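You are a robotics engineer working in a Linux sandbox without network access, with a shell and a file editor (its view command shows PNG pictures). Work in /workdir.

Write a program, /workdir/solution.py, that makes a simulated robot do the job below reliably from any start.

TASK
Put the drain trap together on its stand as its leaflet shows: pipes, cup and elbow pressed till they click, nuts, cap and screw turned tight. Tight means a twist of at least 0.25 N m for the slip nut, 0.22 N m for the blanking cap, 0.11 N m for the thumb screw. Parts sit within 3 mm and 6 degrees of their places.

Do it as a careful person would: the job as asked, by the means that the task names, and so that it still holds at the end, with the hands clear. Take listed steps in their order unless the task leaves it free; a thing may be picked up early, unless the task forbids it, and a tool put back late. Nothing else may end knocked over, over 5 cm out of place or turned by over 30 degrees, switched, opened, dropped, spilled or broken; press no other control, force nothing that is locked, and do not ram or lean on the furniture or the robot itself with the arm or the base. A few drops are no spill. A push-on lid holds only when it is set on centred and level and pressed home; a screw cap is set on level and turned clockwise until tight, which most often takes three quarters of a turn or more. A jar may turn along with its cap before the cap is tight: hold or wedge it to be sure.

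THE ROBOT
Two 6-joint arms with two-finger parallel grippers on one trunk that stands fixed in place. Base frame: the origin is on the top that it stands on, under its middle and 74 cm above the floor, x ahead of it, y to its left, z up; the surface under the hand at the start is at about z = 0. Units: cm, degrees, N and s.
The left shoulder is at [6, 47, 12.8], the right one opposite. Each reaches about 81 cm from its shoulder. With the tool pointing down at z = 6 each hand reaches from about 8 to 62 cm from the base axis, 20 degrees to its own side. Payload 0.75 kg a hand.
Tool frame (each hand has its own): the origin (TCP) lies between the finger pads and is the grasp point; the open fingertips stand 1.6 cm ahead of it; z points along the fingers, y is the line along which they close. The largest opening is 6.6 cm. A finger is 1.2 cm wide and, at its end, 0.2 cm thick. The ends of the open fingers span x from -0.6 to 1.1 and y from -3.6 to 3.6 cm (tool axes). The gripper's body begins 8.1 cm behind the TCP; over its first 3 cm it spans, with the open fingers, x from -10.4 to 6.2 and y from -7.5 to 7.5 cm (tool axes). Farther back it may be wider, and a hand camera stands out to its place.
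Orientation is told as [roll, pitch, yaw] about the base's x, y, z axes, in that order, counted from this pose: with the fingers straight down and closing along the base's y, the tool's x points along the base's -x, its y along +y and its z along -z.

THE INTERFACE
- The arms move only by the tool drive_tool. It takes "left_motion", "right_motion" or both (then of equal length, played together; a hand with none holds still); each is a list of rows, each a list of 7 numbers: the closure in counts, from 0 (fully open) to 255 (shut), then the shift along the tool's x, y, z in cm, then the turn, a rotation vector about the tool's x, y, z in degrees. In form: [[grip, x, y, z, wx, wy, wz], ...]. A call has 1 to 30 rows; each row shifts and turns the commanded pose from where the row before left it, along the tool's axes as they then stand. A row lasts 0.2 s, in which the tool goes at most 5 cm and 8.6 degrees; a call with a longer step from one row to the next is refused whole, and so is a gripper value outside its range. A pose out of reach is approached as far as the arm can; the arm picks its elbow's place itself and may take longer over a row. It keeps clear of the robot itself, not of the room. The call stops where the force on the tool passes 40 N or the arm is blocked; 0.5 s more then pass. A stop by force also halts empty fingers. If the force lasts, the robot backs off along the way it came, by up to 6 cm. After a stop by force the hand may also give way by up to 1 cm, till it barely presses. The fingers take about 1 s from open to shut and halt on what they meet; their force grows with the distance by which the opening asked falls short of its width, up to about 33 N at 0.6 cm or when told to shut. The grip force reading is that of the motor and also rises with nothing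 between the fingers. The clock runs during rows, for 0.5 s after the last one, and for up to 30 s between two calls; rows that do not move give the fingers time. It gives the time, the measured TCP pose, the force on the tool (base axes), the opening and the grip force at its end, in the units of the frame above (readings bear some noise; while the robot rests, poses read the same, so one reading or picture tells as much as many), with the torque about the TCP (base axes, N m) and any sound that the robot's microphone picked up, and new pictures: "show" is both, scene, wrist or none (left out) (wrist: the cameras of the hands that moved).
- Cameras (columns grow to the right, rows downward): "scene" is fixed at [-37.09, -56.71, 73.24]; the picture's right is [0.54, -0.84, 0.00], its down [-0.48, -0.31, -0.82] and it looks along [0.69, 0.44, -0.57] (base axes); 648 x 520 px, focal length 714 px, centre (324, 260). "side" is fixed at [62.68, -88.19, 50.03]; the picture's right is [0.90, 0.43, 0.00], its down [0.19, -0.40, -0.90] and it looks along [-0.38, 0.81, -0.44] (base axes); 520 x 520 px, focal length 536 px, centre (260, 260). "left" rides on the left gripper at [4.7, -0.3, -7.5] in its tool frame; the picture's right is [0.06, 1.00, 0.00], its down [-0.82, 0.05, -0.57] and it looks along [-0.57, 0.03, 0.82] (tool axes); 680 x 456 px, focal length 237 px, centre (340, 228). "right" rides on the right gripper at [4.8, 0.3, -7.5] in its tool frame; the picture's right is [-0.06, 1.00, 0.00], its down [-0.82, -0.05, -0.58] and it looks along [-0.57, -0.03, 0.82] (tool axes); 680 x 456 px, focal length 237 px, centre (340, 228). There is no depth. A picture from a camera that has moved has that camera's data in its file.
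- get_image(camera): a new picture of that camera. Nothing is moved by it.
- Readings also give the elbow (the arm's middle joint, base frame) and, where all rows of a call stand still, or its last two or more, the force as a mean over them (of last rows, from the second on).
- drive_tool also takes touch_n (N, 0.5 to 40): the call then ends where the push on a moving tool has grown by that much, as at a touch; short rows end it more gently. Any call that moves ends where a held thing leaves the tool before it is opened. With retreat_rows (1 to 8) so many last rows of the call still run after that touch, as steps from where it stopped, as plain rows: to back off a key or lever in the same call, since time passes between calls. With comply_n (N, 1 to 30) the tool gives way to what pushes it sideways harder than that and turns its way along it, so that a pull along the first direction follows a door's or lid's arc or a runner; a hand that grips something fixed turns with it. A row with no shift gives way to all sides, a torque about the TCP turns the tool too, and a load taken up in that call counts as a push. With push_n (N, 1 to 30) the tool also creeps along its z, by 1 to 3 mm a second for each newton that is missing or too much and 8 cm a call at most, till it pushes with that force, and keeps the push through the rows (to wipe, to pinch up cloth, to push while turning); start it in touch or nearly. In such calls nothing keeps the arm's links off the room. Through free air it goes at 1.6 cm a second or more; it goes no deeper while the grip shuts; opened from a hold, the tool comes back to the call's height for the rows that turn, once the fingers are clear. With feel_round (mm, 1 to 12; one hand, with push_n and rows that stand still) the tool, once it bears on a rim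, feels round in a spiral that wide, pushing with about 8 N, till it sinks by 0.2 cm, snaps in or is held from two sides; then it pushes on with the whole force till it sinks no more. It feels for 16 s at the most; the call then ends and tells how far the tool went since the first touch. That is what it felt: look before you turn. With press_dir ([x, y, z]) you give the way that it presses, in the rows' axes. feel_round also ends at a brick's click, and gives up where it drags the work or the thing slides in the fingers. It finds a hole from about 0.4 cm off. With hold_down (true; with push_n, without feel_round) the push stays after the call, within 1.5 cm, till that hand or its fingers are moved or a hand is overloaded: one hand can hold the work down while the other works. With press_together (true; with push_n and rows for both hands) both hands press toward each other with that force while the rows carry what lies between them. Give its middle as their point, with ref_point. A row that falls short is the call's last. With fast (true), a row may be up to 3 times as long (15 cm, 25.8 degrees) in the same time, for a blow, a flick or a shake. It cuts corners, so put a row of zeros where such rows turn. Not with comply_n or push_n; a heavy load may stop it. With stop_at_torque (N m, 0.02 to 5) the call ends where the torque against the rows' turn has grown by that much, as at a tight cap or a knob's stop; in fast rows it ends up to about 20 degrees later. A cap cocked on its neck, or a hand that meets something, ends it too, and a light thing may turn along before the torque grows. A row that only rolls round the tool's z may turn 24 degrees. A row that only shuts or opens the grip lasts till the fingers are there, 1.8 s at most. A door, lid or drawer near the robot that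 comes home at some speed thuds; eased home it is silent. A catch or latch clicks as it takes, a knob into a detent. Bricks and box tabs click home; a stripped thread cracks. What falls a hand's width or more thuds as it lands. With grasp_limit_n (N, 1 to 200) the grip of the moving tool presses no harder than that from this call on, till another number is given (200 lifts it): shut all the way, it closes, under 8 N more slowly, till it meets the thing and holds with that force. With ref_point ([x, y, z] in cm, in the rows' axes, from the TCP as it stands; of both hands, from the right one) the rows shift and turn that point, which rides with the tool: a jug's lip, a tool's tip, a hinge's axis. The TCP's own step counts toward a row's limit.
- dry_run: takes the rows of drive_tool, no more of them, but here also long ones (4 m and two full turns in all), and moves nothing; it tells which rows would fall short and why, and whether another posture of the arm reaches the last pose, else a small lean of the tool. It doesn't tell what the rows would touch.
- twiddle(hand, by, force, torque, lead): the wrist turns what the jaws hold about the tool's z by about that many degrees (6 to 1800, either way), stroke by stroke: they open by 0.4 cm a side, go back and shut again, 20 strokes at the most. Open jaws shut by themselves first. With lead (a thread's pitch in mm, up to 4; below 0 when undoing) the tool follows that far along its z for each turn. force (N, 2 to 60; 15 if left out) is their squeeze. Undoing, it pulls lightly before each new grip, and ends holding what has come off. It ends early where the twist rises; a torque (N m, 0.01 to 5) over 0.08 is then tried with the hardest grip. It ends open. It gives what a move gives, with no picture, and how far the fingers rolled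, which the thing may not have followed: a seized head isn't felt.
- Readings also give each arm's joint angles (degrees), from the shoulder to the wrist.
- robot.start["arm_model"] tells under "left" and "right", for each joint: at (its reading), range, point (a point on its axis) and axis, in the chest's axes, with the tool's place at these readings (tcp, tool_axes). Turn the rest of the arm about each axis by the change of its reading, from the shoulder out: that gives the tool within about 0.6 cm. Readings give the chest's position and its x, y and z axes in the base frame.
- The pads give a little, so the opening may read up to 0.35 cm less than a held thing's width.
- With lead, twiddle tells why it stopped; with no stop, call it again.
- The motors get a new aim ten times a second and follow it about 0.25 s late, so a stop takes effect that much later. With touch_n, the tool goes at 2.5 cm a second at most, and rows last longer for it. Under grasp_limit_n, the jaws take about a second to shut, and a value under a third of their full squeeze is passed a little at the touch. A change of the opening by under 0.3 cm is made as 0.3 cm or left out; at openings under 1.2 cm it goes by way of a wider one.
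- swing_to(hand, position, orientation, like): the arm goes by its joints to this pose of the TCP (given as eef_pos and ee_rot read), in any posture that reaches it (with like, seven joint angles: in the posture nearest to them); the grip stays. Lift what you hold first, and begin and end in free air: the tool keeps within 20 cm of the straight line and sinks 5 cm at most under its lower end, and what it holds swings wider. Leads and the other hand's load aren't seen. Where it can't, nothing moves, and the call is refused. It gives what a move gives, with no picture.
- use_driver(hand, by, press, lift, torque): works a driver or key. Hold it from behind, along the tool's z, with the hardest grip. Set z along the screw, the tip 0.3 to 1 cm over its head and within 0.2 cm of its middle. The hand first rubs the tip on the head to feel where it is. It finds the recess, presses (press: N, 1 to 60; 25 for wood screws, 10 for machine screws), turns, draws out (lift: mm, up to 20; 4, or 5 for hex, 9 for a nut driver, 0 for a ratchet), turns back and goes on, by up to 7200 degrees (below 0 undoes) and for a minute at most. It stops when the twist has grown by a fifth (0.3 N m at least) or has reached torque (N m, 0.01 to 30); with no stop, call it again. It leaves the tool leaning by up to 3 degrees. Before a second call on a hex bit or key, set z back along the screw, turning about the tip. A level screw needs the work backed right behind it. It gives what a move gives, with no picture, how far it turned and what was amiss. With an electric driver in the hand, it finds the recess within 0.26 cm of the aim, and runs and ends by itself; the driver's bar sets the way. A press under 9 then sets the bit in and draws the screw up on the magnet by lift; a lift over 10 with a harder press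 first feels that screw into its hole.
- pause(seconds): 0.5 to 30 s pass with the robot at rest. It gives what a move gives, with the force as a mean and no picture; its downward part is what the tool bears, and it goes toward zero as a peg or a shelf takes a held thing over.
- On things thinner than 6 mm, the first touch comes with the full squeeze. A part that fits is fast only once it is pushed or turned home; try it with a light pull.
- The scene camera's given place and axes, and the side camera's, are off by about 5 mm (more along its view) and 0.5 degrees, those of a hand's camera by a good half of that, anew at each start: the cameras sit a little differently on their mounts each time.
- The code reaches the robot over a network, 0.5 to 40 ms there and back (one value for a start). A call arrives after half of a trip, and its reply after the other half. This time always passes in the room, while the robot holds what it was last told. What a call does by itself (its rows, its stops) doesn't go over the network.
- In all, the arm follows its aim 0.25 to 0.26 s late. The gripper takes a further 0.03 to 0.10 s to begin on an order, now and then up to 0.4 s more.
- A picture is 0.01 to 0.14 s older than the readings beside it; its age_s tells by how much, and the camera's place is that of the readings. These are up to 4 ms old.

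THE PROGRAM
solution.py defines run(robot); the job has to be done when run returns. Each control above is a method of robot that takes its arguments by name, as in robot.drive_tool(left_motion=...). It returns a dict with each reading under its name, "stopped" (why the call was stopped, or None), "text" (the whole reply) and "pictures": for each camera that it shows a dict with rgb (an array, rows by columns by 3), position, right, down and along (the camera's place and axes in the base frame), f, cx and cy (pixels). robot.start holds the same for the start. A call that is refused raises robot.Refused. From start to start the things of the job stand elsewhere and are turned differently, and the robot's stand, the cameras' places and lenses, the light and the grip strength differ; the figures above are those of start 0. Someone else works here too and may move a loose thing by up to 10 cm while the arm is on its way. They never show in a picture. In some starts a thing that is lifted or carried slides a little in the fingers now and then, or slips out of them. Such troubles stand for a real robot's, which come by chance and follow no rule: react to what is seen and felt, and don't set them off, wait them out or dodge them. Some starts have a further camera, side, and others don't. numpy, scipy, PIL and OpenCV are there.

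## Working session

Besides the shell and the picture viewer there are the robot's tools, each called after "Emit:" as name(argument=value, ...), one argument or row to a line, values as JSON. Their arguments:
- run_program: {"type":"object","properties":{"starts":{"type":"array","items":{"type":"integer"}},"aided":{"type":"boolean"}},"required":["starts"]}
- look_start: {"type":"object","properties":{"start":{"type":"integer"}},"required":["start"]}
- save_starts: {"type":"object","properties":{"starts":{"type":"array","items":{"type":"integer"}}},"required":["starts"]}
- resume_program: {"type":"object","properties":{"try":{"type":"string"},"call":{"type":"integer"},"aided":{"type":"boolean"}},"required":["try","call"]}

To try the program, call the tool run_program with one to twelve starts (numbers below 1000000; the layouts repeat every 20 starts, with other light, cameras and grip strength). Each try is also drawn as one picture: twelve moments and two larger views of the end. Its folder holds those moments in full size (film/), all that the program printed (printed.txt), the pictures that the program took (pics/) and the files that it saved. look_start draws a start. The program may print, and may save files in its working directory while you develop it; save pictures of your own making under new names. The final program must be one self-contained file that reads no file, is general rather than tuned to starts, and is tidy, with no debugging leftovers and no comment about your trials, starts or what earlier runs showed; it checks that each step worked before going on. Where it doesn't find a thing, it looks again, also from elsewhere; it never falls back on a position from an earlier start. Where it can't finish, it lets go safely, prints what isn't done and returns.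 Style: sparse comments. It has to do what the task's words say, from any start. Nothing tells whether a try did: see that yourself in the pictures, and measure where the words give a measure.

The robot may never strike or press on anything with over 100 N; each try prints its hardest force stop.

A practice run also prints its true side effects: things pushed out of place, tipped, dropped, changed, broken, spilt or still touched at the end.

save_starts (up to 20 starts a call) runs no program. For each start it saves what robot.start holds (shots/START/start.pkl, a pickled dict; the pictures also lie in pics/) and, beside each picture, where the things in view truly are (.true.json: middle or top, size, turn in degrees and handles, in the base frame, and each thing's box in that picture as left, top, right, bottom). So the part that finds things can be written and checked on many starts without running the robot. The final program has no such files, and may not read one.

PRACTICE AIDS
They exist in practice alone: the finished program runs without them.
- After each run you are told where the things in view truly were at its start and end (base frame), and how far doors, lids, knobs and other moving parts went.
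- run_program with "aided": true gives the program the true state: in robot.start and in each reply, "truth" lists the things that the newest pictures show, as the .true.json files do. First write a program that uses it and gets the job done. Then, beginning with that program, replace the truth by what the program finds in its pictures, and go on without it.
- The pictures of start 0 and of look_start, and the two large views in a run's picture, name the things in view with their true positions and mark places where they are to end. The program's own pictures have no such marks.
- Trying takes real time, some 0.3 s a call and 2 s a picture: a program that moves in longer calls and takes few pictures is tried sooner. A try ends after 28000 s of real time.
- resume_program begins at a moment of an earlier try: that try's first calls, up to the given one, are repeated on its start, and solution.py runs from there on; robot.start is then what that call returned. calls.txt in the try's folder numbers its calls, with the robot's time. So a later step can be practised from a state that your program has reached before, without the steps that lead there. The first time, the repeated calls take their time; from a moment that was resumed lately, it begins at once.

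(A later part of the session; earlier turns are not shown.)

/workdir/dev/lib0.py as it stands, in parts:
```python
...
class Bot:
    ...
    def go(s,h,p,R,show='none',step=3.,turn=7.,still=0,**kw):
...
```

View /workdir/v/a.png

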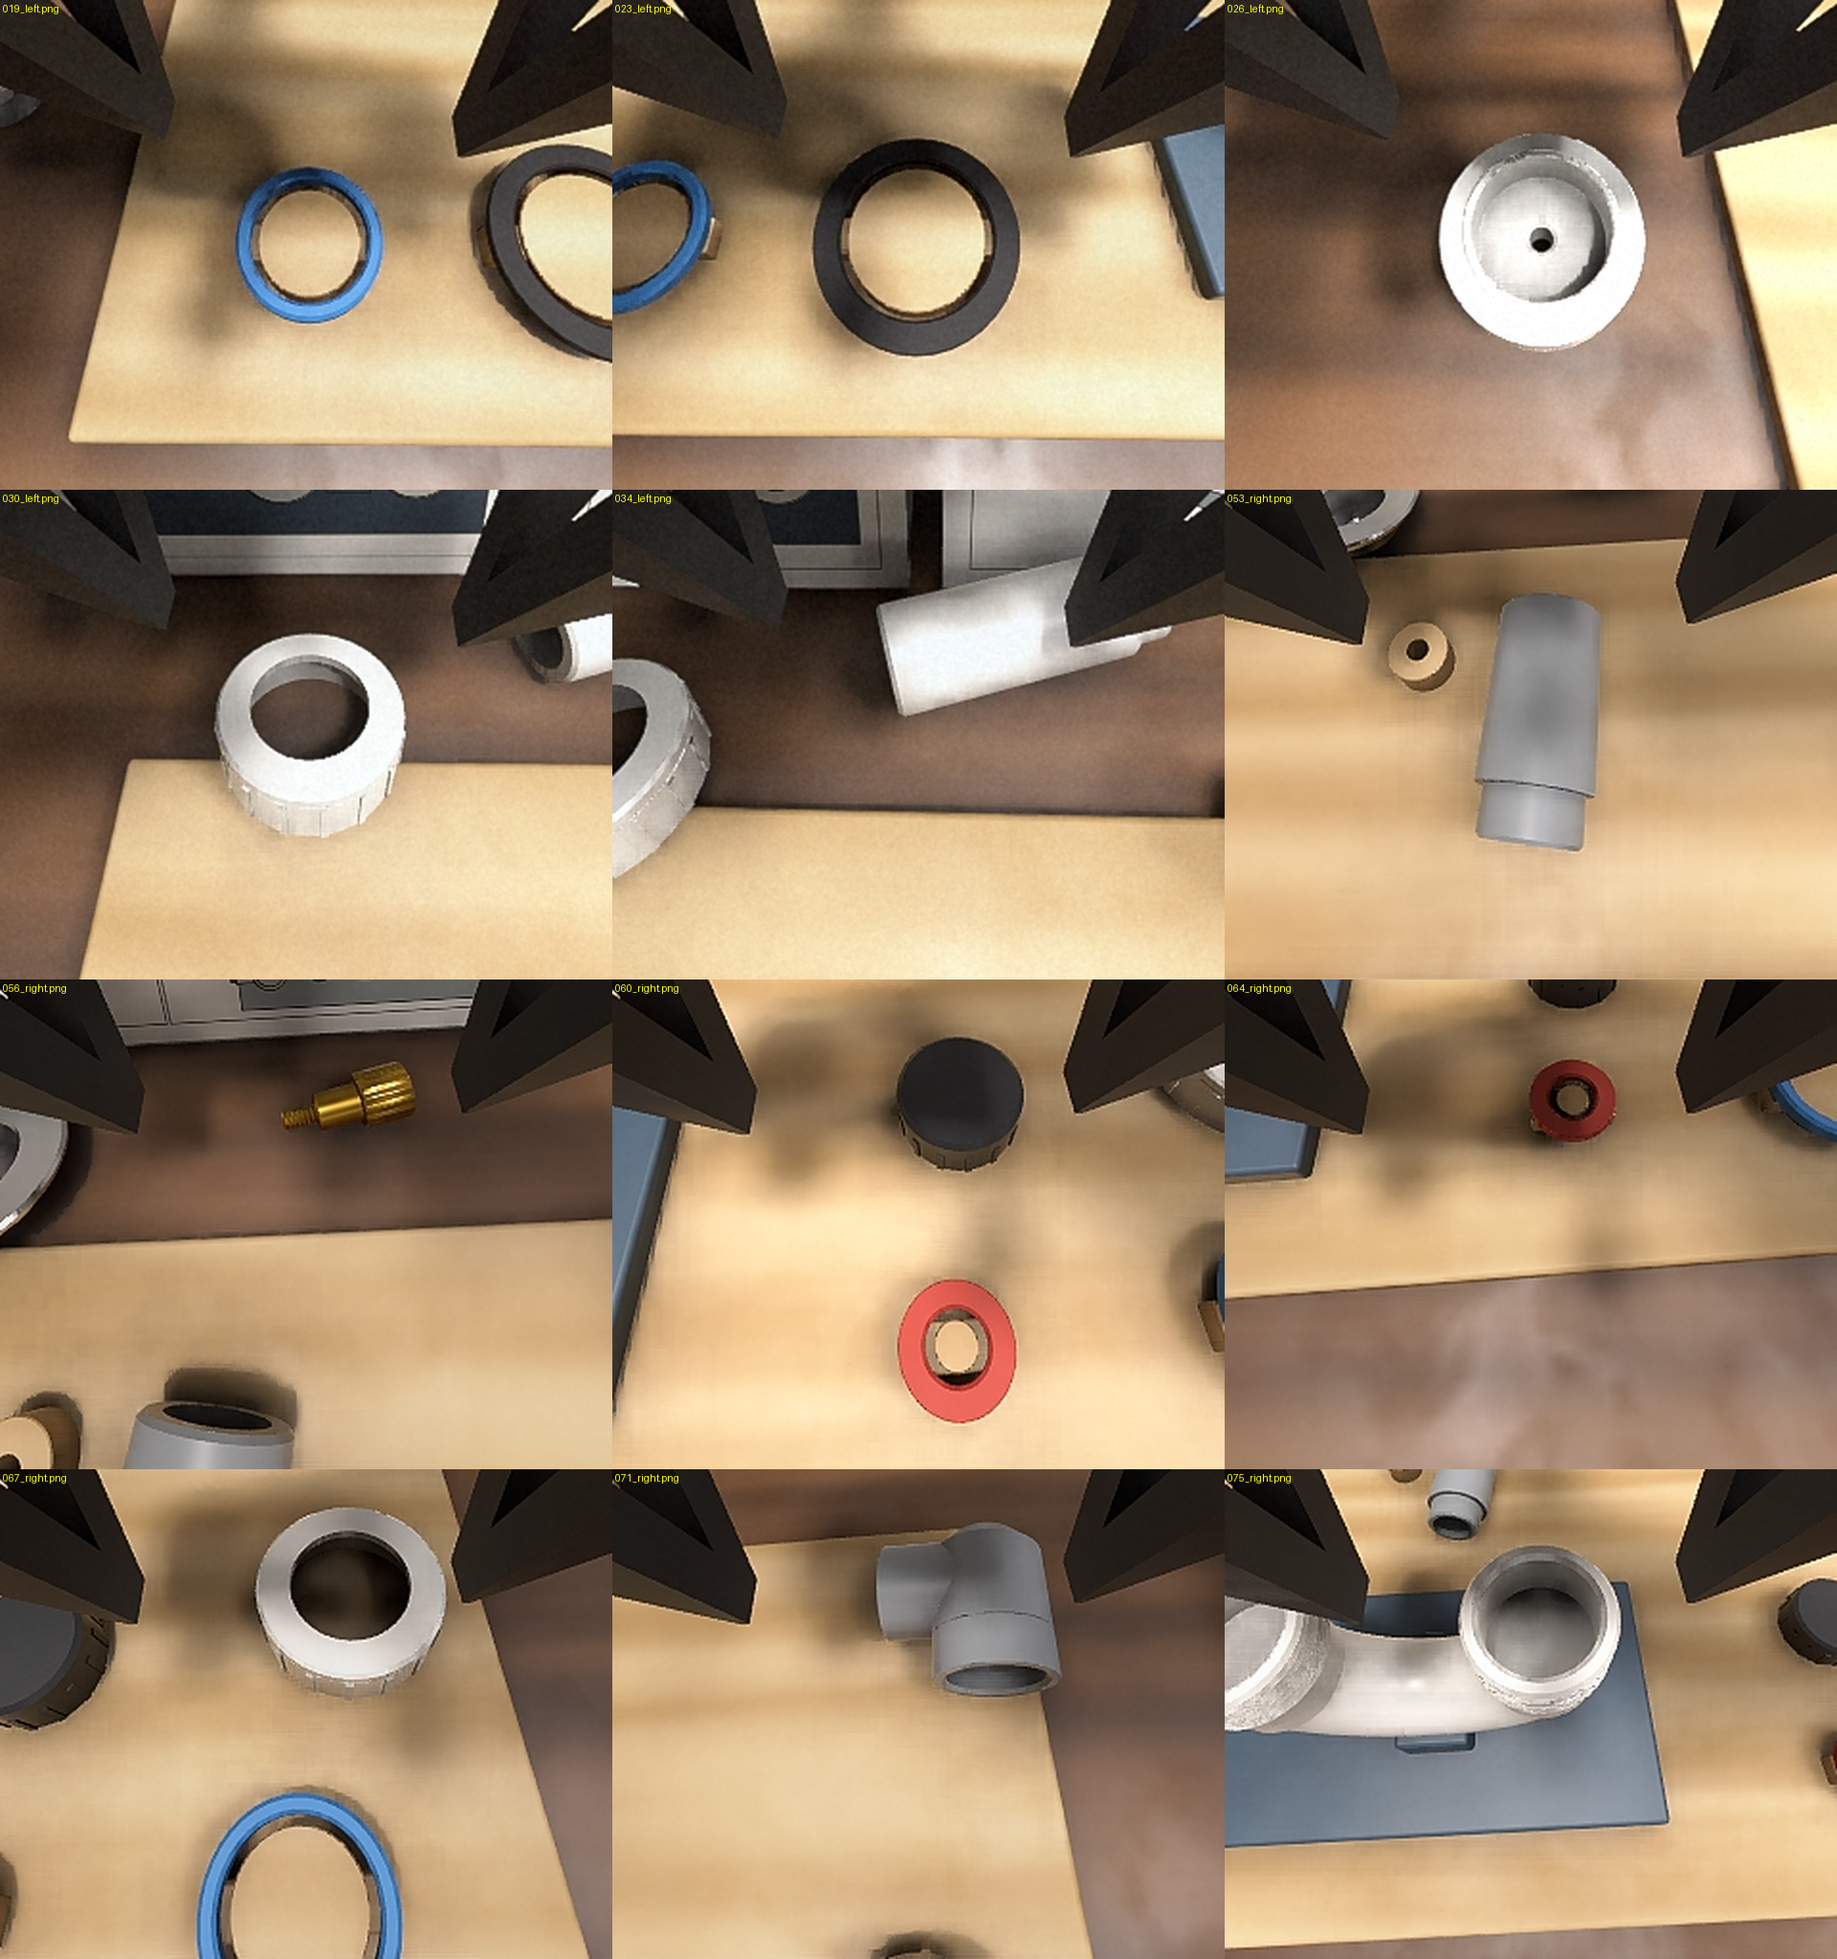

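View /workdir/v/b.png

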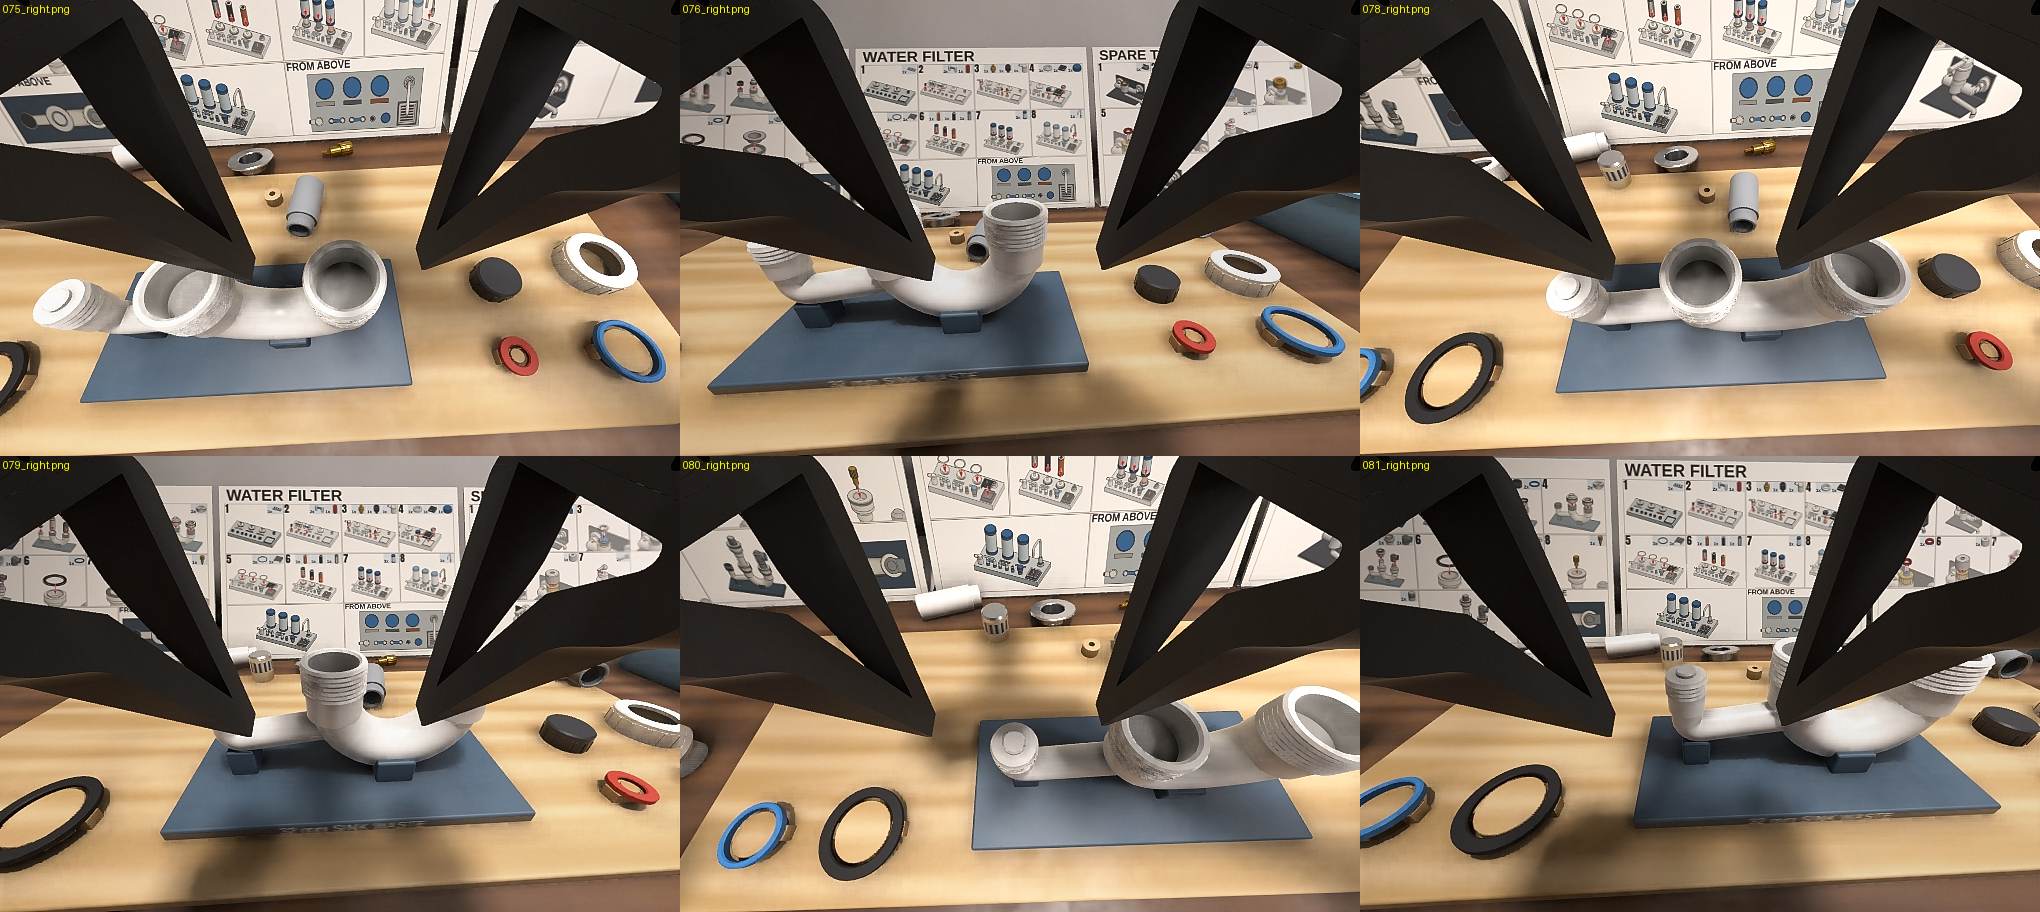

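```bash
cd /workdir; cat > dev/kin.py <<'E'
import numpy as np
from scipy.spatial.transform import Rotation as Rot
R0=np.diag([-1.,1,-1])
def rot_of(e): return Rot.from_euler('xyz',e,degrees=True).as_matrix()@R0
def fk_model(m,q,chest=np.array([0,0.02,12.8])):
    R=np.eye(3);p=np.zeros(3)
    for i in range(7):
        a=np.array(m['axis'][i])
        if not a.any(): continue
        Ri=Rot.from_rotvec(np.radians(q[i]-m['at'][i])*a/np.linalg.norm(a)).as_matrix(); c=np.array(m['point'][i])
        p=p+R@(c-Ri@c); R=R@Ri
    return p+R@np.array(m['tcp'])+chest, R@np.array(m['tool_axes']).T
E
python3 -c "
import sys;sys.path.insert(0,'dev')
from kin import *
import pickle
np.set_printoptions(precision=3,suppress=True)
for s in (0,3,6):
  d=pickle.load(open(f'shots/{s}/start.pkl','rb'))
  print(d['chest position'],d['chest axes'])
  for h in('left','right'):
    m=d['arm_model'][h]
    print(h,fk_model(m,m['at'])[0]-d[h+'_eef_pos'])
    R=np.eye(3);p=np.zeros(3)
    for i in range(7):
        a=np.array(m['axis'][i])
        if not a.any(): continue
        c=np.array(m['point'][i])
        print('  ',i,R@c+p,R@a)
        Ri=Rot.from_rotvec(np.radians(-m['at'][i])*a/np.linalg.norm(a)).as_matrix()
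        p=p+R@(c-Ri@c); R=R@Ri
    print('  tcp',p+R@np.array(m['tcp']),(R@np.array(m['tool_axes']).T).T.ravel())
"
cat > dev/e3.py <<'E'
def run(robot):
    t0=time.time(); print('begin',time.ctime())
    b=Bot(robot)
    by=[t for t in robot.start['truth'] if t['name']=='waste gasket'][0]['centre'][1]-20
    rng=np.random.default_rng(1)
    for h,sg in(('left',1),('right',-1)):
        o='right' if h=='left' else 'left'
        b.go(o,[36,-sg*30,26],rot_of([0,0,0]))
        for i,(x,y,z,e) in enumerate([(33,15,22,(0,0,0)),(33,8,16,(0,0,0)),(33,8,16,(0,0,-50)),(33,8,16,(0,0,-110)),(33,8,16,(0,0,50)),(30,10,16,(-25,-10,-50)),(28,15,18,(-30,-20,-50)),(42,20,14,(0,0,0)),(44,20,16,(0,0,-90)),(36,28,12,(0,0,-90)),(36,28,12,(0,20,0))]):
            t1=time.time()
            b.go(h,(x,sg*y,z),rot_of([sg*e[0],e[1],sg*e[2]]),still=2)
            t2=time.time()
            r=robot.get_image(camera=h); b.log[-1]['pictures']=r['pictures']; b.log[-1]['hand']=h; b.log[-1]['cmd']=b.cmd[h]
            print('real',round(t2-t1,2),round(time.time()-t2,2))
        b.go(h,(36,sg*30,26),rot_of([0,0,0]))
        for g in (0,80,160,255):
            b.grip[h]=g
            b.go(h,(40,sg*25,26),rot_of([0,-30,0]),still=6,show='wrist'); b.log[-1]['hand']=h; b.log[-1]['cmd']=b.cmd[h]; print(b.last[h+'_finger_gap'])
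        b.grip[h]=0
    pickle.dump(b.log,open('log.pkl','wb'))
    print('end',time.ctime(),time.time()-t0)
E
cat dev/lib0.py dev/e3.py > solution.py
```

```text
[0.0, 0.02, 12.8] [[1.0, 0.0, 0.0], [0.0, 1.0, 0.0], [0.0, 0.0, 1.0]]
left [0.02 0.01 0.  ]
   0 [ 6.  47.  -4.8] [ 0.  0. -1.]
   1 [ 6. 47.  0.] [0. 1. 0.]
   3 [11.95  46.998 30.002] [0. 1. 0.]
   4 [11.947 47.    50.002] [-0. -0. -1.]
   5 [11.951 47.005 60.004] [ 0.  1. -0.]
   6 [11.944 47.002 70.485] [ 0. -0. -1.]
  tcp [11.939 47.003 79.985] [ 1.    -0.001  0.001  0.001  1.    -0.    -0.001  0.     1.   ]
right [-0.01  0.01  0.01]
   0 [  6.  -47.   -4.8] [0. 0. 1.]
   1 [  6. -47.   0.] [-0.  1.  0.]
   3 [ 11.951 -46.999  30.003] [-0.  1. -0.]
   4 [ 11.954 -47.003  50.006] [ 0. -0.  1.]
   5 [ 11.956 -46.998  60.008] [0. 1. 0.]
   6 [ 11.955 -47.003  70.479] [0. 0. 1.]
  tcp [ 11.95  -47.004  79.98 ] [ 1.     0.001  0.001 -0.001  1.    -0.    -0.001  0.     1.   ]
[0.0, -0.01, 12.81] [[1.0, 0.0, 0.0], [0.0, 1.0, 0.0], [0.0, 0.0, 1.0]]
left [0.   0.02 0.01]
   0 [ 6.  47.  -4.8] [ 0.  0. -1.]
   1 [ 6. 47.  0.] [0. 1. 0.]
   3 [11.957 47.002 30.001] [0. 1. 0.]
   4 [11.955 47.    49.998] [ 0.  0. -1.]
   5 [11.955 47.003 60.   ] [0. 1. 0.]
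   6 [11.958 46.999 70.471] [ 0. -0. -1.]
  tcp [11.95  46.999 79.972] [ 1.    -0.001  0.001  0.001  1.    -0.    -0.001  0.     1.   ]
right [0.02 0.02 0.  ]
   0 [  6.  -47.   -4.8] [0. 0. 1.]
   1 [  6. -47.   0.] [-0.  1.  0.]
   3 [ 11.953 -47.002  30.006] [-0.  1.  0.]
   4 [ 11.961 -47.     50.011] [0. 0. 1.]
   5 [ 11.959 -46.998  60.007] [-0.  1.  0.]
   6 [ 11.964 -46.999  70.479] [ 0. -0.  1.]
  tcp [ 11.956 -46.994  79.98 ] [ 1.     0.001  0.001 -0.001  1.    -0.    -0.001 -0.     1.   ]
[0.0, 0.01, 12.78] [[1.0, 0.0, 0.0], [0.0, 1.0, 0.0], [0.0, 0.0, 1.0]]
left [0.   0.02 0.  ]
   0 [ 6.  47.  -4.8] [ 0.  0. -1.]
   1 [ 6. 47.  0.] [-0.  1.  0.]
   3 [11.955 46.999 30.003] [-0.  1.  0.]
   4 [11.957 46.995 50.004] [-0. -0. -1.]
   5 [11.958 47.004 60.003] [ 0.  1. -0.]
   6 [11.956 47.003 70.474] [-0.  0. -1.]
  tcp [11.953 47.007 79.974] [ 1.    -0.001  0.001  0.001  1.     0.    -0.001 -0.     1.   ]
right [0.   0.02 0.02]
   0 [  6.  -47.   -4.8] [0. 0. 1.]
   1 [  6. -47.   0.] [0. 1. 0.]
   3 [ 11.954 -47.002  30.007] [ 0.  1. -0.]
   4 [ 11.961 -47.     50.01 ] [ 0. -0.  1.]
   5 [ 11.954 -46.999  60.011] [-0.  1. -0.]
   6 [ 11.959 -47.003  70.492] [ 0. -0.  1.]
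  tcp [ 11.945 -46.995  79.992] [ 1.     0.001  0.001 -0.001  1.    -0.    -0.001 -0.     1.   ]
```

Emit:
run_program(
  starts=[3,7,11,13],
  aided=true,
)

```text
start 3: the program ran to its end; ended at 88 s after 56 calls; force stops 0; side effects: none; picture: runs/004_start3/film.png
truly, at the start (base frame, cm): pipe seal middle [28.8, 22.5, 2.1], turned -90.0 degrees; pipe seal middle [28.8, -33.5, 2.1], turned -90.0 degrees; branch washer middle [28.8, -25.5, 2.0], turned -90.0 degrees; waste gasket middle [28.8, 14.5, 2.0], turned -90.0 degrees; waste flange middle [52.2, -1.9, 1.2], turned 18.0 degrees; strainer dome middle [49.1, 5.2, 2.8], turned -95.0 degrees; long pipe middle [53.4, 11.2, 1.6], turned 16.0 degrees; short pipe middle [43.6, -9.3, 2.4], turned 176.0 degrees; slip nut middle [51.1, 23.1, 1.7], turned 142.0 degrees; slip nut middle [35.7, -35.3, 1.9], turned -51.0 degrees; outlet elbow middle [46.3, -37.4, 2.6], turned 86.0 degrees; blanking cap middle [34.7, -26.2, 1.9], turned 29.0 degrees; waste cup middle [35.1, 34.8, 2.1], turned 153.0 degrees; thumb screw middle [54.0, -13.0, 0.9], turned 103.0 degrees; trap stand middle [32.3, -5.5, 5.9], turned -90.0 degrees; trap parts board middle [37.3, -5.5, 1.1], turned -90.0 degrees
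truly, at the end (base frame, cm): pipe seal middle [28.8, 22.5, 2.1], turned -90.0 degrees; pipe seal middle [28.8, -33.5, 2.1], turned -90.0 degrees; branch washer middle [28.8, -25.5, 2.0], turned -90.0 degrees; waste gasket middle [28.8, 14.5, 2.0], turned -90.0 degrees; waste flange middle [52.2, -1.9, 1.2], turned 18.0 degrees; strainer dome middle [49.1, 5.2, 2.8], turned -95.0 degrees; long pipe middle [55.1, 11.7, 1.6], turned 15.0 degrees; short pipe middle [43.6, -9.3, 2.4], turned 176.0 degrees; slip nut middle [51.1, 23.1, 1.7], turned 142.0 degrees; slip nut middle [35.7, -35.3, 1.9], turned -51.0 degrees; outlet elbow middle [46.3, -37.4, 2.6], turned 86.0 degrees; blanking cap middle [34.7, -26.2, 1.9], turned 29.0 degrees; waste cup middle [35.1, 34.8, 2.1], turned 153.0 degrees; thumb screw middle [54.0, -13.0, 0.9], turned 103.0 degrees; trap stand middle [32.3, -5.5, 5.9], turned -90.0 degrees; trap parts board middle [37.3, -5.5, 1.1], turned -90.0 degrees
 4.0] None t 37.4
6.6
left cmd [40. 25. 26.] [  0. -30.   0.] err [ 0.12 -0.19 -0.81] [0.4 1.  0.2] F [3.0, -1.6, -1.5] None t 39.7
4.51
left cmd [40. 25. 26.] [  0. -30.   0.] err [ 0.1  -0.25 -0.76] [0.4 0.7 0.1] F [5.6, -5.3, 2.6] None t 42.0
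2.5
left cmd [40. 25. 26.] [  0. -30.   0.] err [ 0.09 -0.24 -0.74] [0.4 0.6 0.1] F [2.5, -2.3, 1.0] None t 44.4
0.0
left cmd [36. 30. 26.] [0. 0. 0.] err [-0.11 -0.02 -0.08] [-0.6 -0.5  0.1] F [-6.0, 2.1, -3.9] None t 45.9
right cmd [ 33. -15.  22.] [0. 0. 0.] err [-0.08 -0.32  0.32] [ 0.2  0.2 -0.1] F [-4.6, -6.3, -3.7] None t 48.0
real 3.7 1.15
right cmd [33. -8. 16.] [0. 0. 0.] err [ 0.   -0.15  0.22] [ 0.   0.1 -0.1] F [-5.4, -7.9, -2.0] None t 49.7
real 2.1 1.23
right cmd [33. -8. 16.] [ 0.  0. 50.] err [ 0.05 -0.02  0.16] [ 0.2 -0.2 -0.1] F [2.6, 3.6, 2.5] None t 52.2
real 3.11 1.44
right cmd [33. -8. 16.] [  0.   0. 110.] err [-0.08  0.04  0.13] [ 0.2 -0.2 -0.3] F [-0.2, 0.8, 1.7] None t 55.0
real 3.24 1.08
right cmd [33. -8. 16.] [  0.   0. -50.] err [-0.03 -0.02  0.13] [ 0.1 -0.2  0.3] F [0.9, 2.3, 1.6] None t 60.5
real 6.45 1.39
right cmd [ 30. -10.  16.] [ 25. -10.  50.] err [ 0.04  0.17 -0.4 ] [-0.3 -0.2  0. ] F [1.3, 1.7, 0.1] None t 64.4
real 4.81 1.09
right cmd [ 28. -15.  18.] [ 30. -20.  50.] err [ 0.16  0.11 -0.32] [-0.3  0.5  0.3] F [5.5, 4.9, -0.1] None t 65.7
real 1.5 1.35
right cmd [ 42. -20.  14.] [0. 0. 0.] err [-0.08  0.1   0.27] [ 0.7 -0.1  0.4] F [-7.7, -4.9, -1.9] None t 68.7
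real 3.41 1.02
right cmd [ 44. -20.  16.] [ 0.  0. 90.] err [-0.23  0.02  0.26] [0.7 0.  0.1] F [-6.8, -5.4, -3.1] None t 72.2
real 3.96 1.2
right cmd [ 36. -28.  12.] [ 0.  0. 90.] err [-0.02  0.26 -0.39] [0.2 0.9 0.1] F [6.3, 4.0, 1.0] None t 73.9
real 2.08 0.99
right cmd [ 36. -28.  12.] [ 0. 20.  0.] err [-0.07  0.    0.2 ] [ 0.8 -0.4  0.4] F [-5.5, -2.7, -0.9] None t 77.6
real 4.19 1.23
right cmd [ 36. -30.  26.] [0. 0. 0.] err [ 0.25 -0.03 -1.16] [0.  1.4 0. ] F [-0.5, -0.8, -4.7] None t 79.1
right cmd [ 40. -25.  26.] [  0. -30.   0.] err [ 0.2   0.07 -0.61] [ 0.2  0.8 -0.2] F [5.2, 4.0, 2.7] None t 81.8
6.6
right cmd [ 40. -25.  26.] [  0. -30.   0.] err [ 0.22  0.03 -0.63] [ 0.1  0.6 -0.3] F [5.2, 4.6, 3.5] None t 84.0
4.51
right cmd [ 40. -25.  26.] [  0. -30.   0.] err [ 0.1   0.05 -0.61] [-0.1  0.7 -0.2] F [2.5, 1.5, -0.9] None t 86.1
2.5
right cmd [ 40. -25.  26.] [  0. -30.   0.] err [ 0.12  0.03 -0.57] [-0.2  0.5 -0.3] F [4.4, 4.3, 2.1] None t 88.4
0.0
end Sat Dec 26 06:48:55 2026 146.58790755271912

start 7: the program ran to its end; ended at 88 s after 56 calls; force stops 0; side effects: none; picture: runs/004_start7/film.png
truly, at the start (base frame, cm): pipe seal middle [28.8, 22.5, 2.1], turned -90.0 degrees; pipe seal middle [28.8, -33.5, 2.1], turned -90.0 degrees; branch washer middle [28.8, -25.5, 2.0], turned -90.0 degrees; waste gasket middle [28.8, 14.5, 2.0], turned -90.0 degrees; waste flange middle [43.3, -4.4, 1.7], turned -171.0 degrees; strainer dome middle [44.8, -18.3, 2.8], turned 19.0 degrees; long pipe middle [53.3, 6.4, 2.4], turned -180.0 degrees; short pipe middle [43.8, 4.1, 2.4], turned 128.0 degrees; slip nut middle [33.2, 31.7, 1.0], turned -68.0 degrees; slip nut middle [42.3, -34.3, 1.9], turned 93.0 degrees; outlet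 elbow middle [53.8, -34.3, 1.7], turned -81.0 degrees; blanking cap middle [53.2, -25.6, 1.0], turned -178.0 degrees; waste cup middle [48.1, 19.3, 3.0], turned -54.0 degrees; thumb screw middle [53.0, -10.6, 0.9], turned 35.0 degrees; trap stand middle [32.3, -5.5, 5.9], turned -90.0 degrees; trap parts board middle [37.3, -5.5, 1.1], turned -90.0 degrees
truly, at the end (base frame, cm): pipe seal middle [28.8, 22.5, 2.1], turned -90.0 degrees; pipe seal middle [28.8, -33.5, 2.1], turned -90.0 degrees; branch washer middle [28.8, -25.5, 2.0], turned -90.0 degrees; waste gasket middle [28.8, 14.5, 2.0], turned -90.0 degrees; waste flange middle [43.3, -4.4, 1.7], turned -171.0 degrees; strainer dome middle [44.8, -18.3, 2.8], turned 19.0 degrees; long pipe middle [53.3, 6.4, 2.4], turned -180.0 degrees; short pipe middle [43.8, 4.1, 2.4], turned 128.0 degrees; slip nut middle [33.2, 31.7, 1.0], turned -68.0 degrees; slip nut middle [42.3, -34.3, 1.9], turned 93.0 degrees; outlet elbow middle [53.8, -34.3, 1.7], turned -81.0 degrees; blanking cap middle [53.2, -25.6, 1.0], turned -178.0 degrees; waste cup middle [48.1, 19.3, 3.0], turned -54.0 degrees; thumb screw middle [53.0, -10.6, 0.9], turned 35.0 degrees; trap stand middle [32.3, -5.5, 5.9], turned -90.0 degrees; trap parts board middle [37.3, -5.5, 1.1], turned -90.0 degrees
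e t 36.7
6.6
left cmd [40. 25. 26.] [  0. -30.   0.] err [ 0.19 -0.02 -0.64] [0.2 0.7 0.3] F [2.2, -1.1, -1.9] None t 39.0
4.51
left cmd [40. 25. 26.] [  0. -30.   0.] err [ 0.14  0.03 -0.6 ] [0.3 0.8 0.3] F [1.1, -0.6, -1.2] None t 41.4
2.5
left cmd [40. 25. 26.] [  0. -30.   0.] err [ 0.12 -0.1  -0.58] [0.  0.7 0. ] F [4.1, -4.4, 3.7] None t 43.7
0.0
left cmd [36. 30. 26.] [0. 0. 0.] err [-0.18  0.14 -0.01] [-0.3 -0.7  0.2] F [-6.8, 3.7, -5.7] None t 45.2
right cmd [ 33. -15.  22.] [0. 0. 0.] err [-0.11 -0.21  0.28] [0.4 0.  0.2] F [-4.8, -6.8, -3.3] None t 47.3
real 3.1 1.04
right cmd [33. -8. 16.] [0. 0. 0.] err [-0.15 -0.24  0.26] [0.1 0.1 0.2] F [-5.1, -8.4, -1.4] None t 49.0
real 2.12 1.15
right cmd [33. -8. 16.] [ 0.  0. 50.] err [-0.06 -0.14  0.25] [ 0.2 -0.3 -0.3] F [-2.5, -4.9, -0.2] None t 51.5
real 3.01 2.4
right cmd [33. -8. 16.] [  0.   0. 110.] err [-0.03 -0.13  0.24] [ 0.1 -0.4 -0.1] F [-3.3, -3.8, -0.4] None t 54.3
real 3.52 1.2
right cmd [33. -8. 16.] [  0.   0. -50.] err [-0.03 -0.03  0.27] [ 0.1 -0.2  0.1] F [-2.3, -3.0, 0.2] None t 59.8
real 6.71 1.52
right cmd [ 30. -10.  16.] [ 25. -10.  50.] err [ 0.03  0.16 -0.43] [-0.3  0.1 -0. ] F [2.7, 3.6, 0.3] None t 63.7
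real 4.54 1.03
right cmd [ 28. -15.  18.] [ 30. -20.  50.] err [-0.03  0.2  -0.56] [-0.5  0.4  0.4] F [5.6, 4.5, 1.1] None t 65.0
real 1.65 1.35
right cmd [ 42. -20.  14.] [0. 0. 0.] err [-0.26  0.11  0.24] [ 0.8 -0.2  0.1] F [-7.4, -5.8, -2.8] None t 68.0
real 3.44 0.99
right cmd [ 44. -20.  16.] [ 0.  0. 90.] err [-0.21  0.11  0.17] [ 0.6 -0.3 -0.2] F [-7.3, -5.8, -2.1] None t 71.5
real 4.15 1.28
right cmd [ 36. -28.  12.] [ 0.  0. 90.] err [-0.01  0.14 -0.59] [-0.2  0.9 -0.1] F [6.0, 5.5, 0.3] None t 73.2
real 2.07 1.09
right cmd [ 36. -28.  12.] [ 0. 20.  0.] err [-0.14  0.07  0.13] [ 0.5 -0.4  0.2] F [-7.1, -3.7, -1.7] None t 76.9
real 4.27 1.33
right cmd [ 36. -30.  26.] [0. 0. 0.] err [ 0.16  0.03 -1.04] [-0.1  1.4 -0.3] F [0.7, 0.0, -4.0] None t 78.5
right cmd [ 40. -25.  26.] [  0. -30.   0.] err [ 0.17  0.13 -0.71] [-0.3  0.8 -0.1] F [7.1, 5.1, 3.2] None t 81.2
6.6
right cmd [ 40. -25.  26.] [  0. -30.   0.] err [ 0.13  0.16 -0.68] [-0.3  0.9 -0. ] F [2.5, 3.6, -0.8] None t 83.3
4.51
right cmd [ 40. -25.  26.] [  0. -30.   0.] err [ 0.14  0.14 -0.64] [-0.3  0.7 -0.1] F [5.2, 2.5, 1.4] None t 85.4
2.5
right cmd [ 40. -25.  26.] [  0. -30.   0.] err [ 0.11  0.15 -0.64] [-0.3  0.8 -0. ] F [2.9, 4.1, 1.2] None t 87.7
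0.0
end Sat Dec 26 06:48:48 2026 141.24831700325012

start 11: the program ran to its end; ended at 88 s after 56 calls; force stops 0; side effects: none; picture: runs/004_start11/film.png
truly, at the start (base frame, cm): pipe seal middle [23.8, 22.5, 2.1], turned -90.0 degrees; pipe seal middle [23.8, -33.5, 2.1], turned -90.0 degrees; branch washer middle [23.8, -25.5, 2.0], turned -90.0 degrees; waste gasket middle [23.8, 14.5, 2.0], turned -90.0 degrees; waste flange middle [45.8, 8.6, 1.5], turned -3.0 degrees; strainer dome middle [48.3, -4.8, 1.9], turned 104.0 degrees; long pipe middle [48.0, 0.8, 1.6], turned -7.0 degrees; short pipe middle [33.6, -23.7, 2.4], turned 153.0 degrees; slip nut middle [32.5, 34.8, 1.0], turned 28.0 degrees; slip nut middle [31.1, -40.1, 1.8], turned 104.0 degrees; outlet elbow middle [38.4, -36.7, 2.6], turned 41.0 degrees; blanking cap middle [47.4, -19.3, 1.0], turned 46.0 degrees; waste cup middle [43.8, 17.4, 3.0], turned 95.0 degrees; thumb screw middle [49.0, -13.2, 0.9], turned -19.0 degrees; trap stand middle [27.3, -5.5, 5.9], turned -90.0 degrees; trap parts board middle [32.3, -5.5, 1.1], turned -90.0 degrees
truly, at the end (base frame, cm): pipe seal middle [23.8, 22.5, 2.1], turned -90.0 degrees; pipe seal middle [23.8, -33.5, 2.1], turned -90.0 degrees; branch washer middle [23.8, -25.5, 2.0], turned -90.0 degrees; waste gasket middle [23.8, 14.5, 2.0], turned -90.0 degrees; waste flange middle [45.8, 8.6, 1.5], turned -3.0 degrees; strainer dome middle [48.3, -4.8, 1.9], turned 104.0 degrees; long pipe middle [48.0, 0.8, 1.6], turned -7.0 degrees; short pipe middle [33.6, -23.7, 2.4], turned 153.0 degrees; slip nut middle [32.5, 34.8, 1.0], turned 28.0 degrees; slip nut middle [31.1, -40.1, 1.8], turned 104.0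 degrees; outlet elbow middle [38.4, -36.7, 2.6], turned 41.0 degrees; blanking cap middle [47.4, -19.3, 1.0], turned 46.0 degrees; waste cup middle [43.8, 17.4, 3.0], turned 95.0 degrees; thumb screw middle [49.0, -13.2, 0.9], turned -19.0 degrees; trap stand middle [27.3, -5.5, 5.9], turned -90.0 degrees; trap leaflet middle [61.5, 36.9, 13.3], turned -91.0 degrees
left cmd [40. 25. 26.] [  0. -30.   0.] err [ 0.15 -0.12 -0.59] [0.5 0.6 0.3] F [5.0, -4.5, 2.6] None t 39.4
4.51
left cmd [40. 25. 26.] [  0. -30.   0.] err [ 0.12 -0.17 -0.66] [ 0.3  0.7 -0.1] F [4.8, -4.7, 1.0] None t 41.5
2.51
left cmd [40. 25. 26.] [  0. -30.   0.] err [ 0.1  -0.12 -0.63] [ 0.3  0.8 -0.1] F [2.5, -1.7, -1.4] None t 43.6
0.0
left cmd [36. 30. 26.] [0. 0. 0.] err [-0.19  0.15  0.19] [-0.8 -0.7 -0.2] F [-6.4, 3.0, -4.0] None t 45.1
right cmd [ 33. -15.  22.] [0. 0. 0.] err [-0.15 -0.36  0.28] [ 0.1  0.2 -0.1] F [-5.6, -7.3, -3.1] None t 47.3
real 3.26 1.0
right cmd [33. -8. 16.] [0. 0. 0.] err [-0.15 -0.3   0.36] [ 0.   0.1 -0.1] F [-4.8, -8.0, -2.5] None t 49.0
real 2.3 1.02
right cmd [33. -8. 16.] [ 0.  0. 50.] err [ 0.   -0.09  0.26] [ 0.2 -0.2  0. ] F [-2.4, -1.3, 0.6] None t 51.6
real 3.0 1.78
right cmd [33. -8. 16.] [  0.   0. 110.] err [-0.02 -0.07  0.21] [ 0.1 -0.1 -0.2] F [-1.3, -0.4, 1.4] None t 54.3
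real 3.64 1.19
right cmd [33. -8. 16.] [  0.   0. -50.] err [-0.01 -0.08  0.18] [ 0.1 -0.1  0.1] F [-0.1, -0.6, 1.3] None t 59.8
real 7.06 1.48
right cmd [ 30. -10.  16.] [ 25. -10.  50.] err [ 0.19  0.15 -0.41] [-0.1 -0.  -0.1] F [4.0, 5.8, -0.6] None t 63.8
real 4.58 0.98
right cmd [ 28. -15.  18.] [ 30. -20.  50.] err [ 0.12  0.1  -0.58] [-0.7  0.6  0.1] F [5.7, 5.3, 0.1] None t 65.1
real 1.59 1.31
right cmd [ 42. -20.  14.] [0. 0. 0.] err [-0.26  0.01  0.22] [ 0.7 -0.1  0. ] F [-6.8, -5.2, -2.1] None t 68.1
real 3.54 0.88
right cmd [ 44. -20.  16.] [ 0.  0. 90.] err [-0.2   0.01  0.18] [ 0.5 -0.1 -0.2] F [-8.3, -5.0, -3.3] None t 71.6
real 4.2 1.36
right cmd [ 36. -28.  12.] [ 0.  0. 90.] err [ 0.    0.05 -0.63] [-0.2  0.9 -0.3] F [7.0, 4.8, 0.6] None t 73.4
real 2.04 1.03
right cmd [ 36. -28.  12.] [ 0. 20.  0.] err [-0.15 -0.02  0.15] [ 0.8 -0.3  0.1] F [-5.6, -3.9, -0.5] None t 77.1
real 4.39 1.33
right cmd [ 36. -30.  26.] [0. 0. 0.] err [ 0.01  0.01 -1.11] [ 0.1  1.7 -0.2] F [0.7, -0.3, -5.4] None t 78.8
right cmd [ 40. -25.  26.] [  0. -30.   0.] err [ 0.13  0.05 -0.7 ] [-0.1  0.9 -0. ] F [6.3, 5.4, 2.7] None t 81.5
6.59
right cmd [ 40. -25.  26.] [  0. -30.   0.] err [ 0.05  0.12 -0.65] [-0.2  0.8  0. ] F [2.2, 1.6, -1.7] None t 83.6
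4.51
right cmd [ 40. -25.  26.] [  0. -30.   0.] err [ 0.05  0.1  -0.61] [-0.2  0.7  0. ] F [2.7, 1.5, 0.5] None t 85.9
2.51
right cmd [ 40. -25.  26.] [  0. -30.   0.] err [ 0.07  0.06 -0.6 ] [-0.3  0.7  0.1] F [3.8, 2.8, 0.6] None t 88.3
0.0
end Sat Dec 26 06:48:47 2026 142.17234539985657

start 13: the program ran to its end; ended at 90 s after 56 calls; force stops 0; side effects: none; picture: runs/004_start13/film.png
truly, at the start (base frame, cm): pipe seal middle [28.8, 22.5, 2.1], turned -90.0 degrees; pipe seal middle [28.8, -33.5, 2.1], turned -90.0 degrees; branch washer middle [28.8, -25.5, 2.0], turned -90.0 degrees; waste gasket middle [28.8, 14.5, 2.0], turned -90.0 degrees; waste flange middle [50.9, 2.2, 1.4], turned 166.0 degrees; strainer dome middle [44.3, -3.2, 2.8], turned -92.0 degrees; long pipe middle [41.3, 3.1, 2.4], turned 152.0 degrees; short pipe middle [42.5, -9.4, 2.4], turned 139.0 degrees; slip nut middle [48.8, 17.4, 1.9], turned -2.0 degrees; slip nut middle [33.5, -41.0, 1.6], turned -30.0 degrees; outlet elbow middle [47.1, -36.2, 2.6], turned 8.0 degrees; blanking cap middle [51.4, -18.5, 1.5], turned 98.0 degrees; waste cup middle [36.8, 34.4, 2.1], turned 139.0 degrees; thumb screw middle [36.5, -24.2, 1.8], turned -171.0 degrees; trap stand middle [32.3, -5.5, 5.9], turned -90.0 degrees; trap parts board middle [37.3, -5.5, 1.1], turned -90.0 degrees
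truly, at the end (base frame, cm): pipe seal middle [28.8, 22.5, 2.1], turned -90.0 degrees; pipe seal middle [28.8, -33.5, 2.1], turned -90.0 degrees; branch washer middle [28.8, -25.5, 2.0], turned -90.0 degrees; waste gasket middle [28.8, 14.5, 2.0], turned -90.0 degrees; waste flange middle [50.9, 2.2, 1.4], turned 166.0 degrees; strainer dome middle [44.3, -3.2, 2.8], turned -92.0 degrees; long pipe middle [41.3, 3.1, 2.4], turned 152.0 degrees; short pipe middle [42.5, -9.4, 2.4], turned 139.0 degrees; slip nut middle [48.8, 17.4, 1.9], turned -2.0 degrees; slip nut middle [33.5, -41.0, 1.6], turned -30.0 degrees; outlet elbow middle [47.1, -36.2, 2.6], turned 8.0 degrees; blanking cap middle [51.4, -18.5, 1.5], turned 98.0 degrees; waste cup middle [36.8, 34.4, 2.1], turned 139.0 degrees; thumb screw middle [36.5, -24.2, 1.8], turned -171.0 degrees; trap stand middle [32.3, -5.5, 5.9], turned -90.0 degrees; trap parts board middle [37.3, -5.5, 1.1], turned -90.0 degrees

6.59
left cmd [40. 25. 26.] [  0. -30.   0.] err [ 0.16 -0.14 -0.76] [0.3 0.9 0.2] F [4.2, -5.1, 2.3] None t 40.2
4.49
left cmd [40. 25. 26.] [  0. -30.   0.] err [ 0.15 -0.15 -0.74] [0.3 0.7 0.3] F [4.6, -3.7, 1.9] None t 42.4
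2.5
left cmd [40. 25. 26.] [  0. -30.   0.] err [ 0.09 -0.19 -0.72] [0.2 0.8 0.3] F [2.3, -2.6, -1.2] None t 44.7
0.0
left cmd [36. 30. 26.] [0. 0. 0.] err [-0.15  0.    0.1 ] [-0.7 -0.7 -0. ] F [-6.7, 2.7, -5.3] None t 46.3
right cmd [ 33. -15.  22.] [0. 0. 0.] err [-0.24 -0.31  0.07] [-0.1  0.  -0.1] F [-5.7, -7.0, -3.3] None t 48.4
real 3.35 1.22
right cmd [33. -8. 16.] [0. 0. 0.] err [-0.25 -0.31  0.21] [-0.3  0.  -0.1] F [-5.9, -8.5, -2.7] None t 50.2
real 2.07 1.1
right cmd [33. -8. 16.] [ 0.  0. 50.] err [-0.14 -0.14  0.26] [-0.1 -0.2 -0.2] F [-5.1, -6.6, -0.4] None t 52.8
real 3.34 1.98
right cmd [33. -8. 16.] [  0.   0. 110.] err [-0.11 -0.1   0.27] [ 0.1 -0.2 -0.1] F [-4.2, -6.4, 0.2] None t 55.6
real 3.61 1.21
right cmd [33. -8. 16.] [  0.   0. -50.] err [-0.08 -0.07  0.25] [-0.1 -0.2  0.2] F [-5.0, -7.6, -3.0] None t 61.2
real 6.58 1.71
right cmd [ 30. -10.  16.] [ 25. -10.  50.] err [ 0.08  0.09 -0.32] [-0.4 -0.   0. ] F [0.8, 1.5, -1.9] None t 65.2
real 4.76 1.06
right cmd [ 28. -15.  18.] [ 30. -20.  50.] err [ 0.2   0.11 -0.4 ] [-0.5  0.4  0. ] F [6.6, 5.5, 2.0] None t 66.6
real 1.68 1.43
right cmd [ 42. -20.  14.] [0. 0. 0.] err [-0.17 -0.08  0.2 ] [ 0.6 -0.3  0.1] F [-6.4, -6.1, -2.4] None t 69.6
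real 3.24 1.13
right cmd [ 44. -20.  16.] [ 0.  0. 90.] err [-0.21 -0.01  0.08] [ 0.6 -0.2 -0.2] F [-8.8, -7.0, -3.9] None t 73.2
real 4.09 1.37
right cmd [ 36. -28.  12.] [ 0.  0. 90.] err [-0.07  0.15 -0.55] [-0.1  0.8 -0.3] F [6.3, 5.3, 1.1] None t 75.0
real 2.09 1.11
right cmd [ 36. -28.  12.] [ 0. 20.  0.] err [-0.15 -0.04  0.09] [ 0.6 -0.2  0.3] F [-7.1, -3.1, -2.0] None t 78.8
real 4.36 1.4
right cmd [ 36. -30.  26.] [0. 0. 0.] err [ 0.07 -0.05 -1.12] [-0.2  1.4  0. ] F [-0.2, -1.4, -5.8] None t 80.4
right cmd [ 40. -25.  26.] [  0. -30.   0.] err [ 0.15  0.11 -0.51] [-0.2  0.8  0.1] F [6.6, 4.8, 3.4] None t 83.2
6.59
right cmd [ 40. -25.  26.] [  0. -30.   0.] err [ 0.07  0.13 -0.53] [-0.2  0.5  0. ] F [3.4, 3.0, 2.3] None t 85.3
4.49
right cmd [ 40. -25.  26.] [  0. -30.   0.] err [ 0.08  0.15 -0.53] [-0.1  0.5  0.1] F [4.6, 4.2, 2.7] None t 87.5
2.5
right cmd [ 40. -25.  26.] [  0. -30.   0.] err [ 0.04  0.15 -0.53] [0.1 0.6 0. ] F [1.1, 3.3, -1.1] None t 89.9
0.0
end Sat Dec 26 06:48:49 2026 142.29640889167786
```

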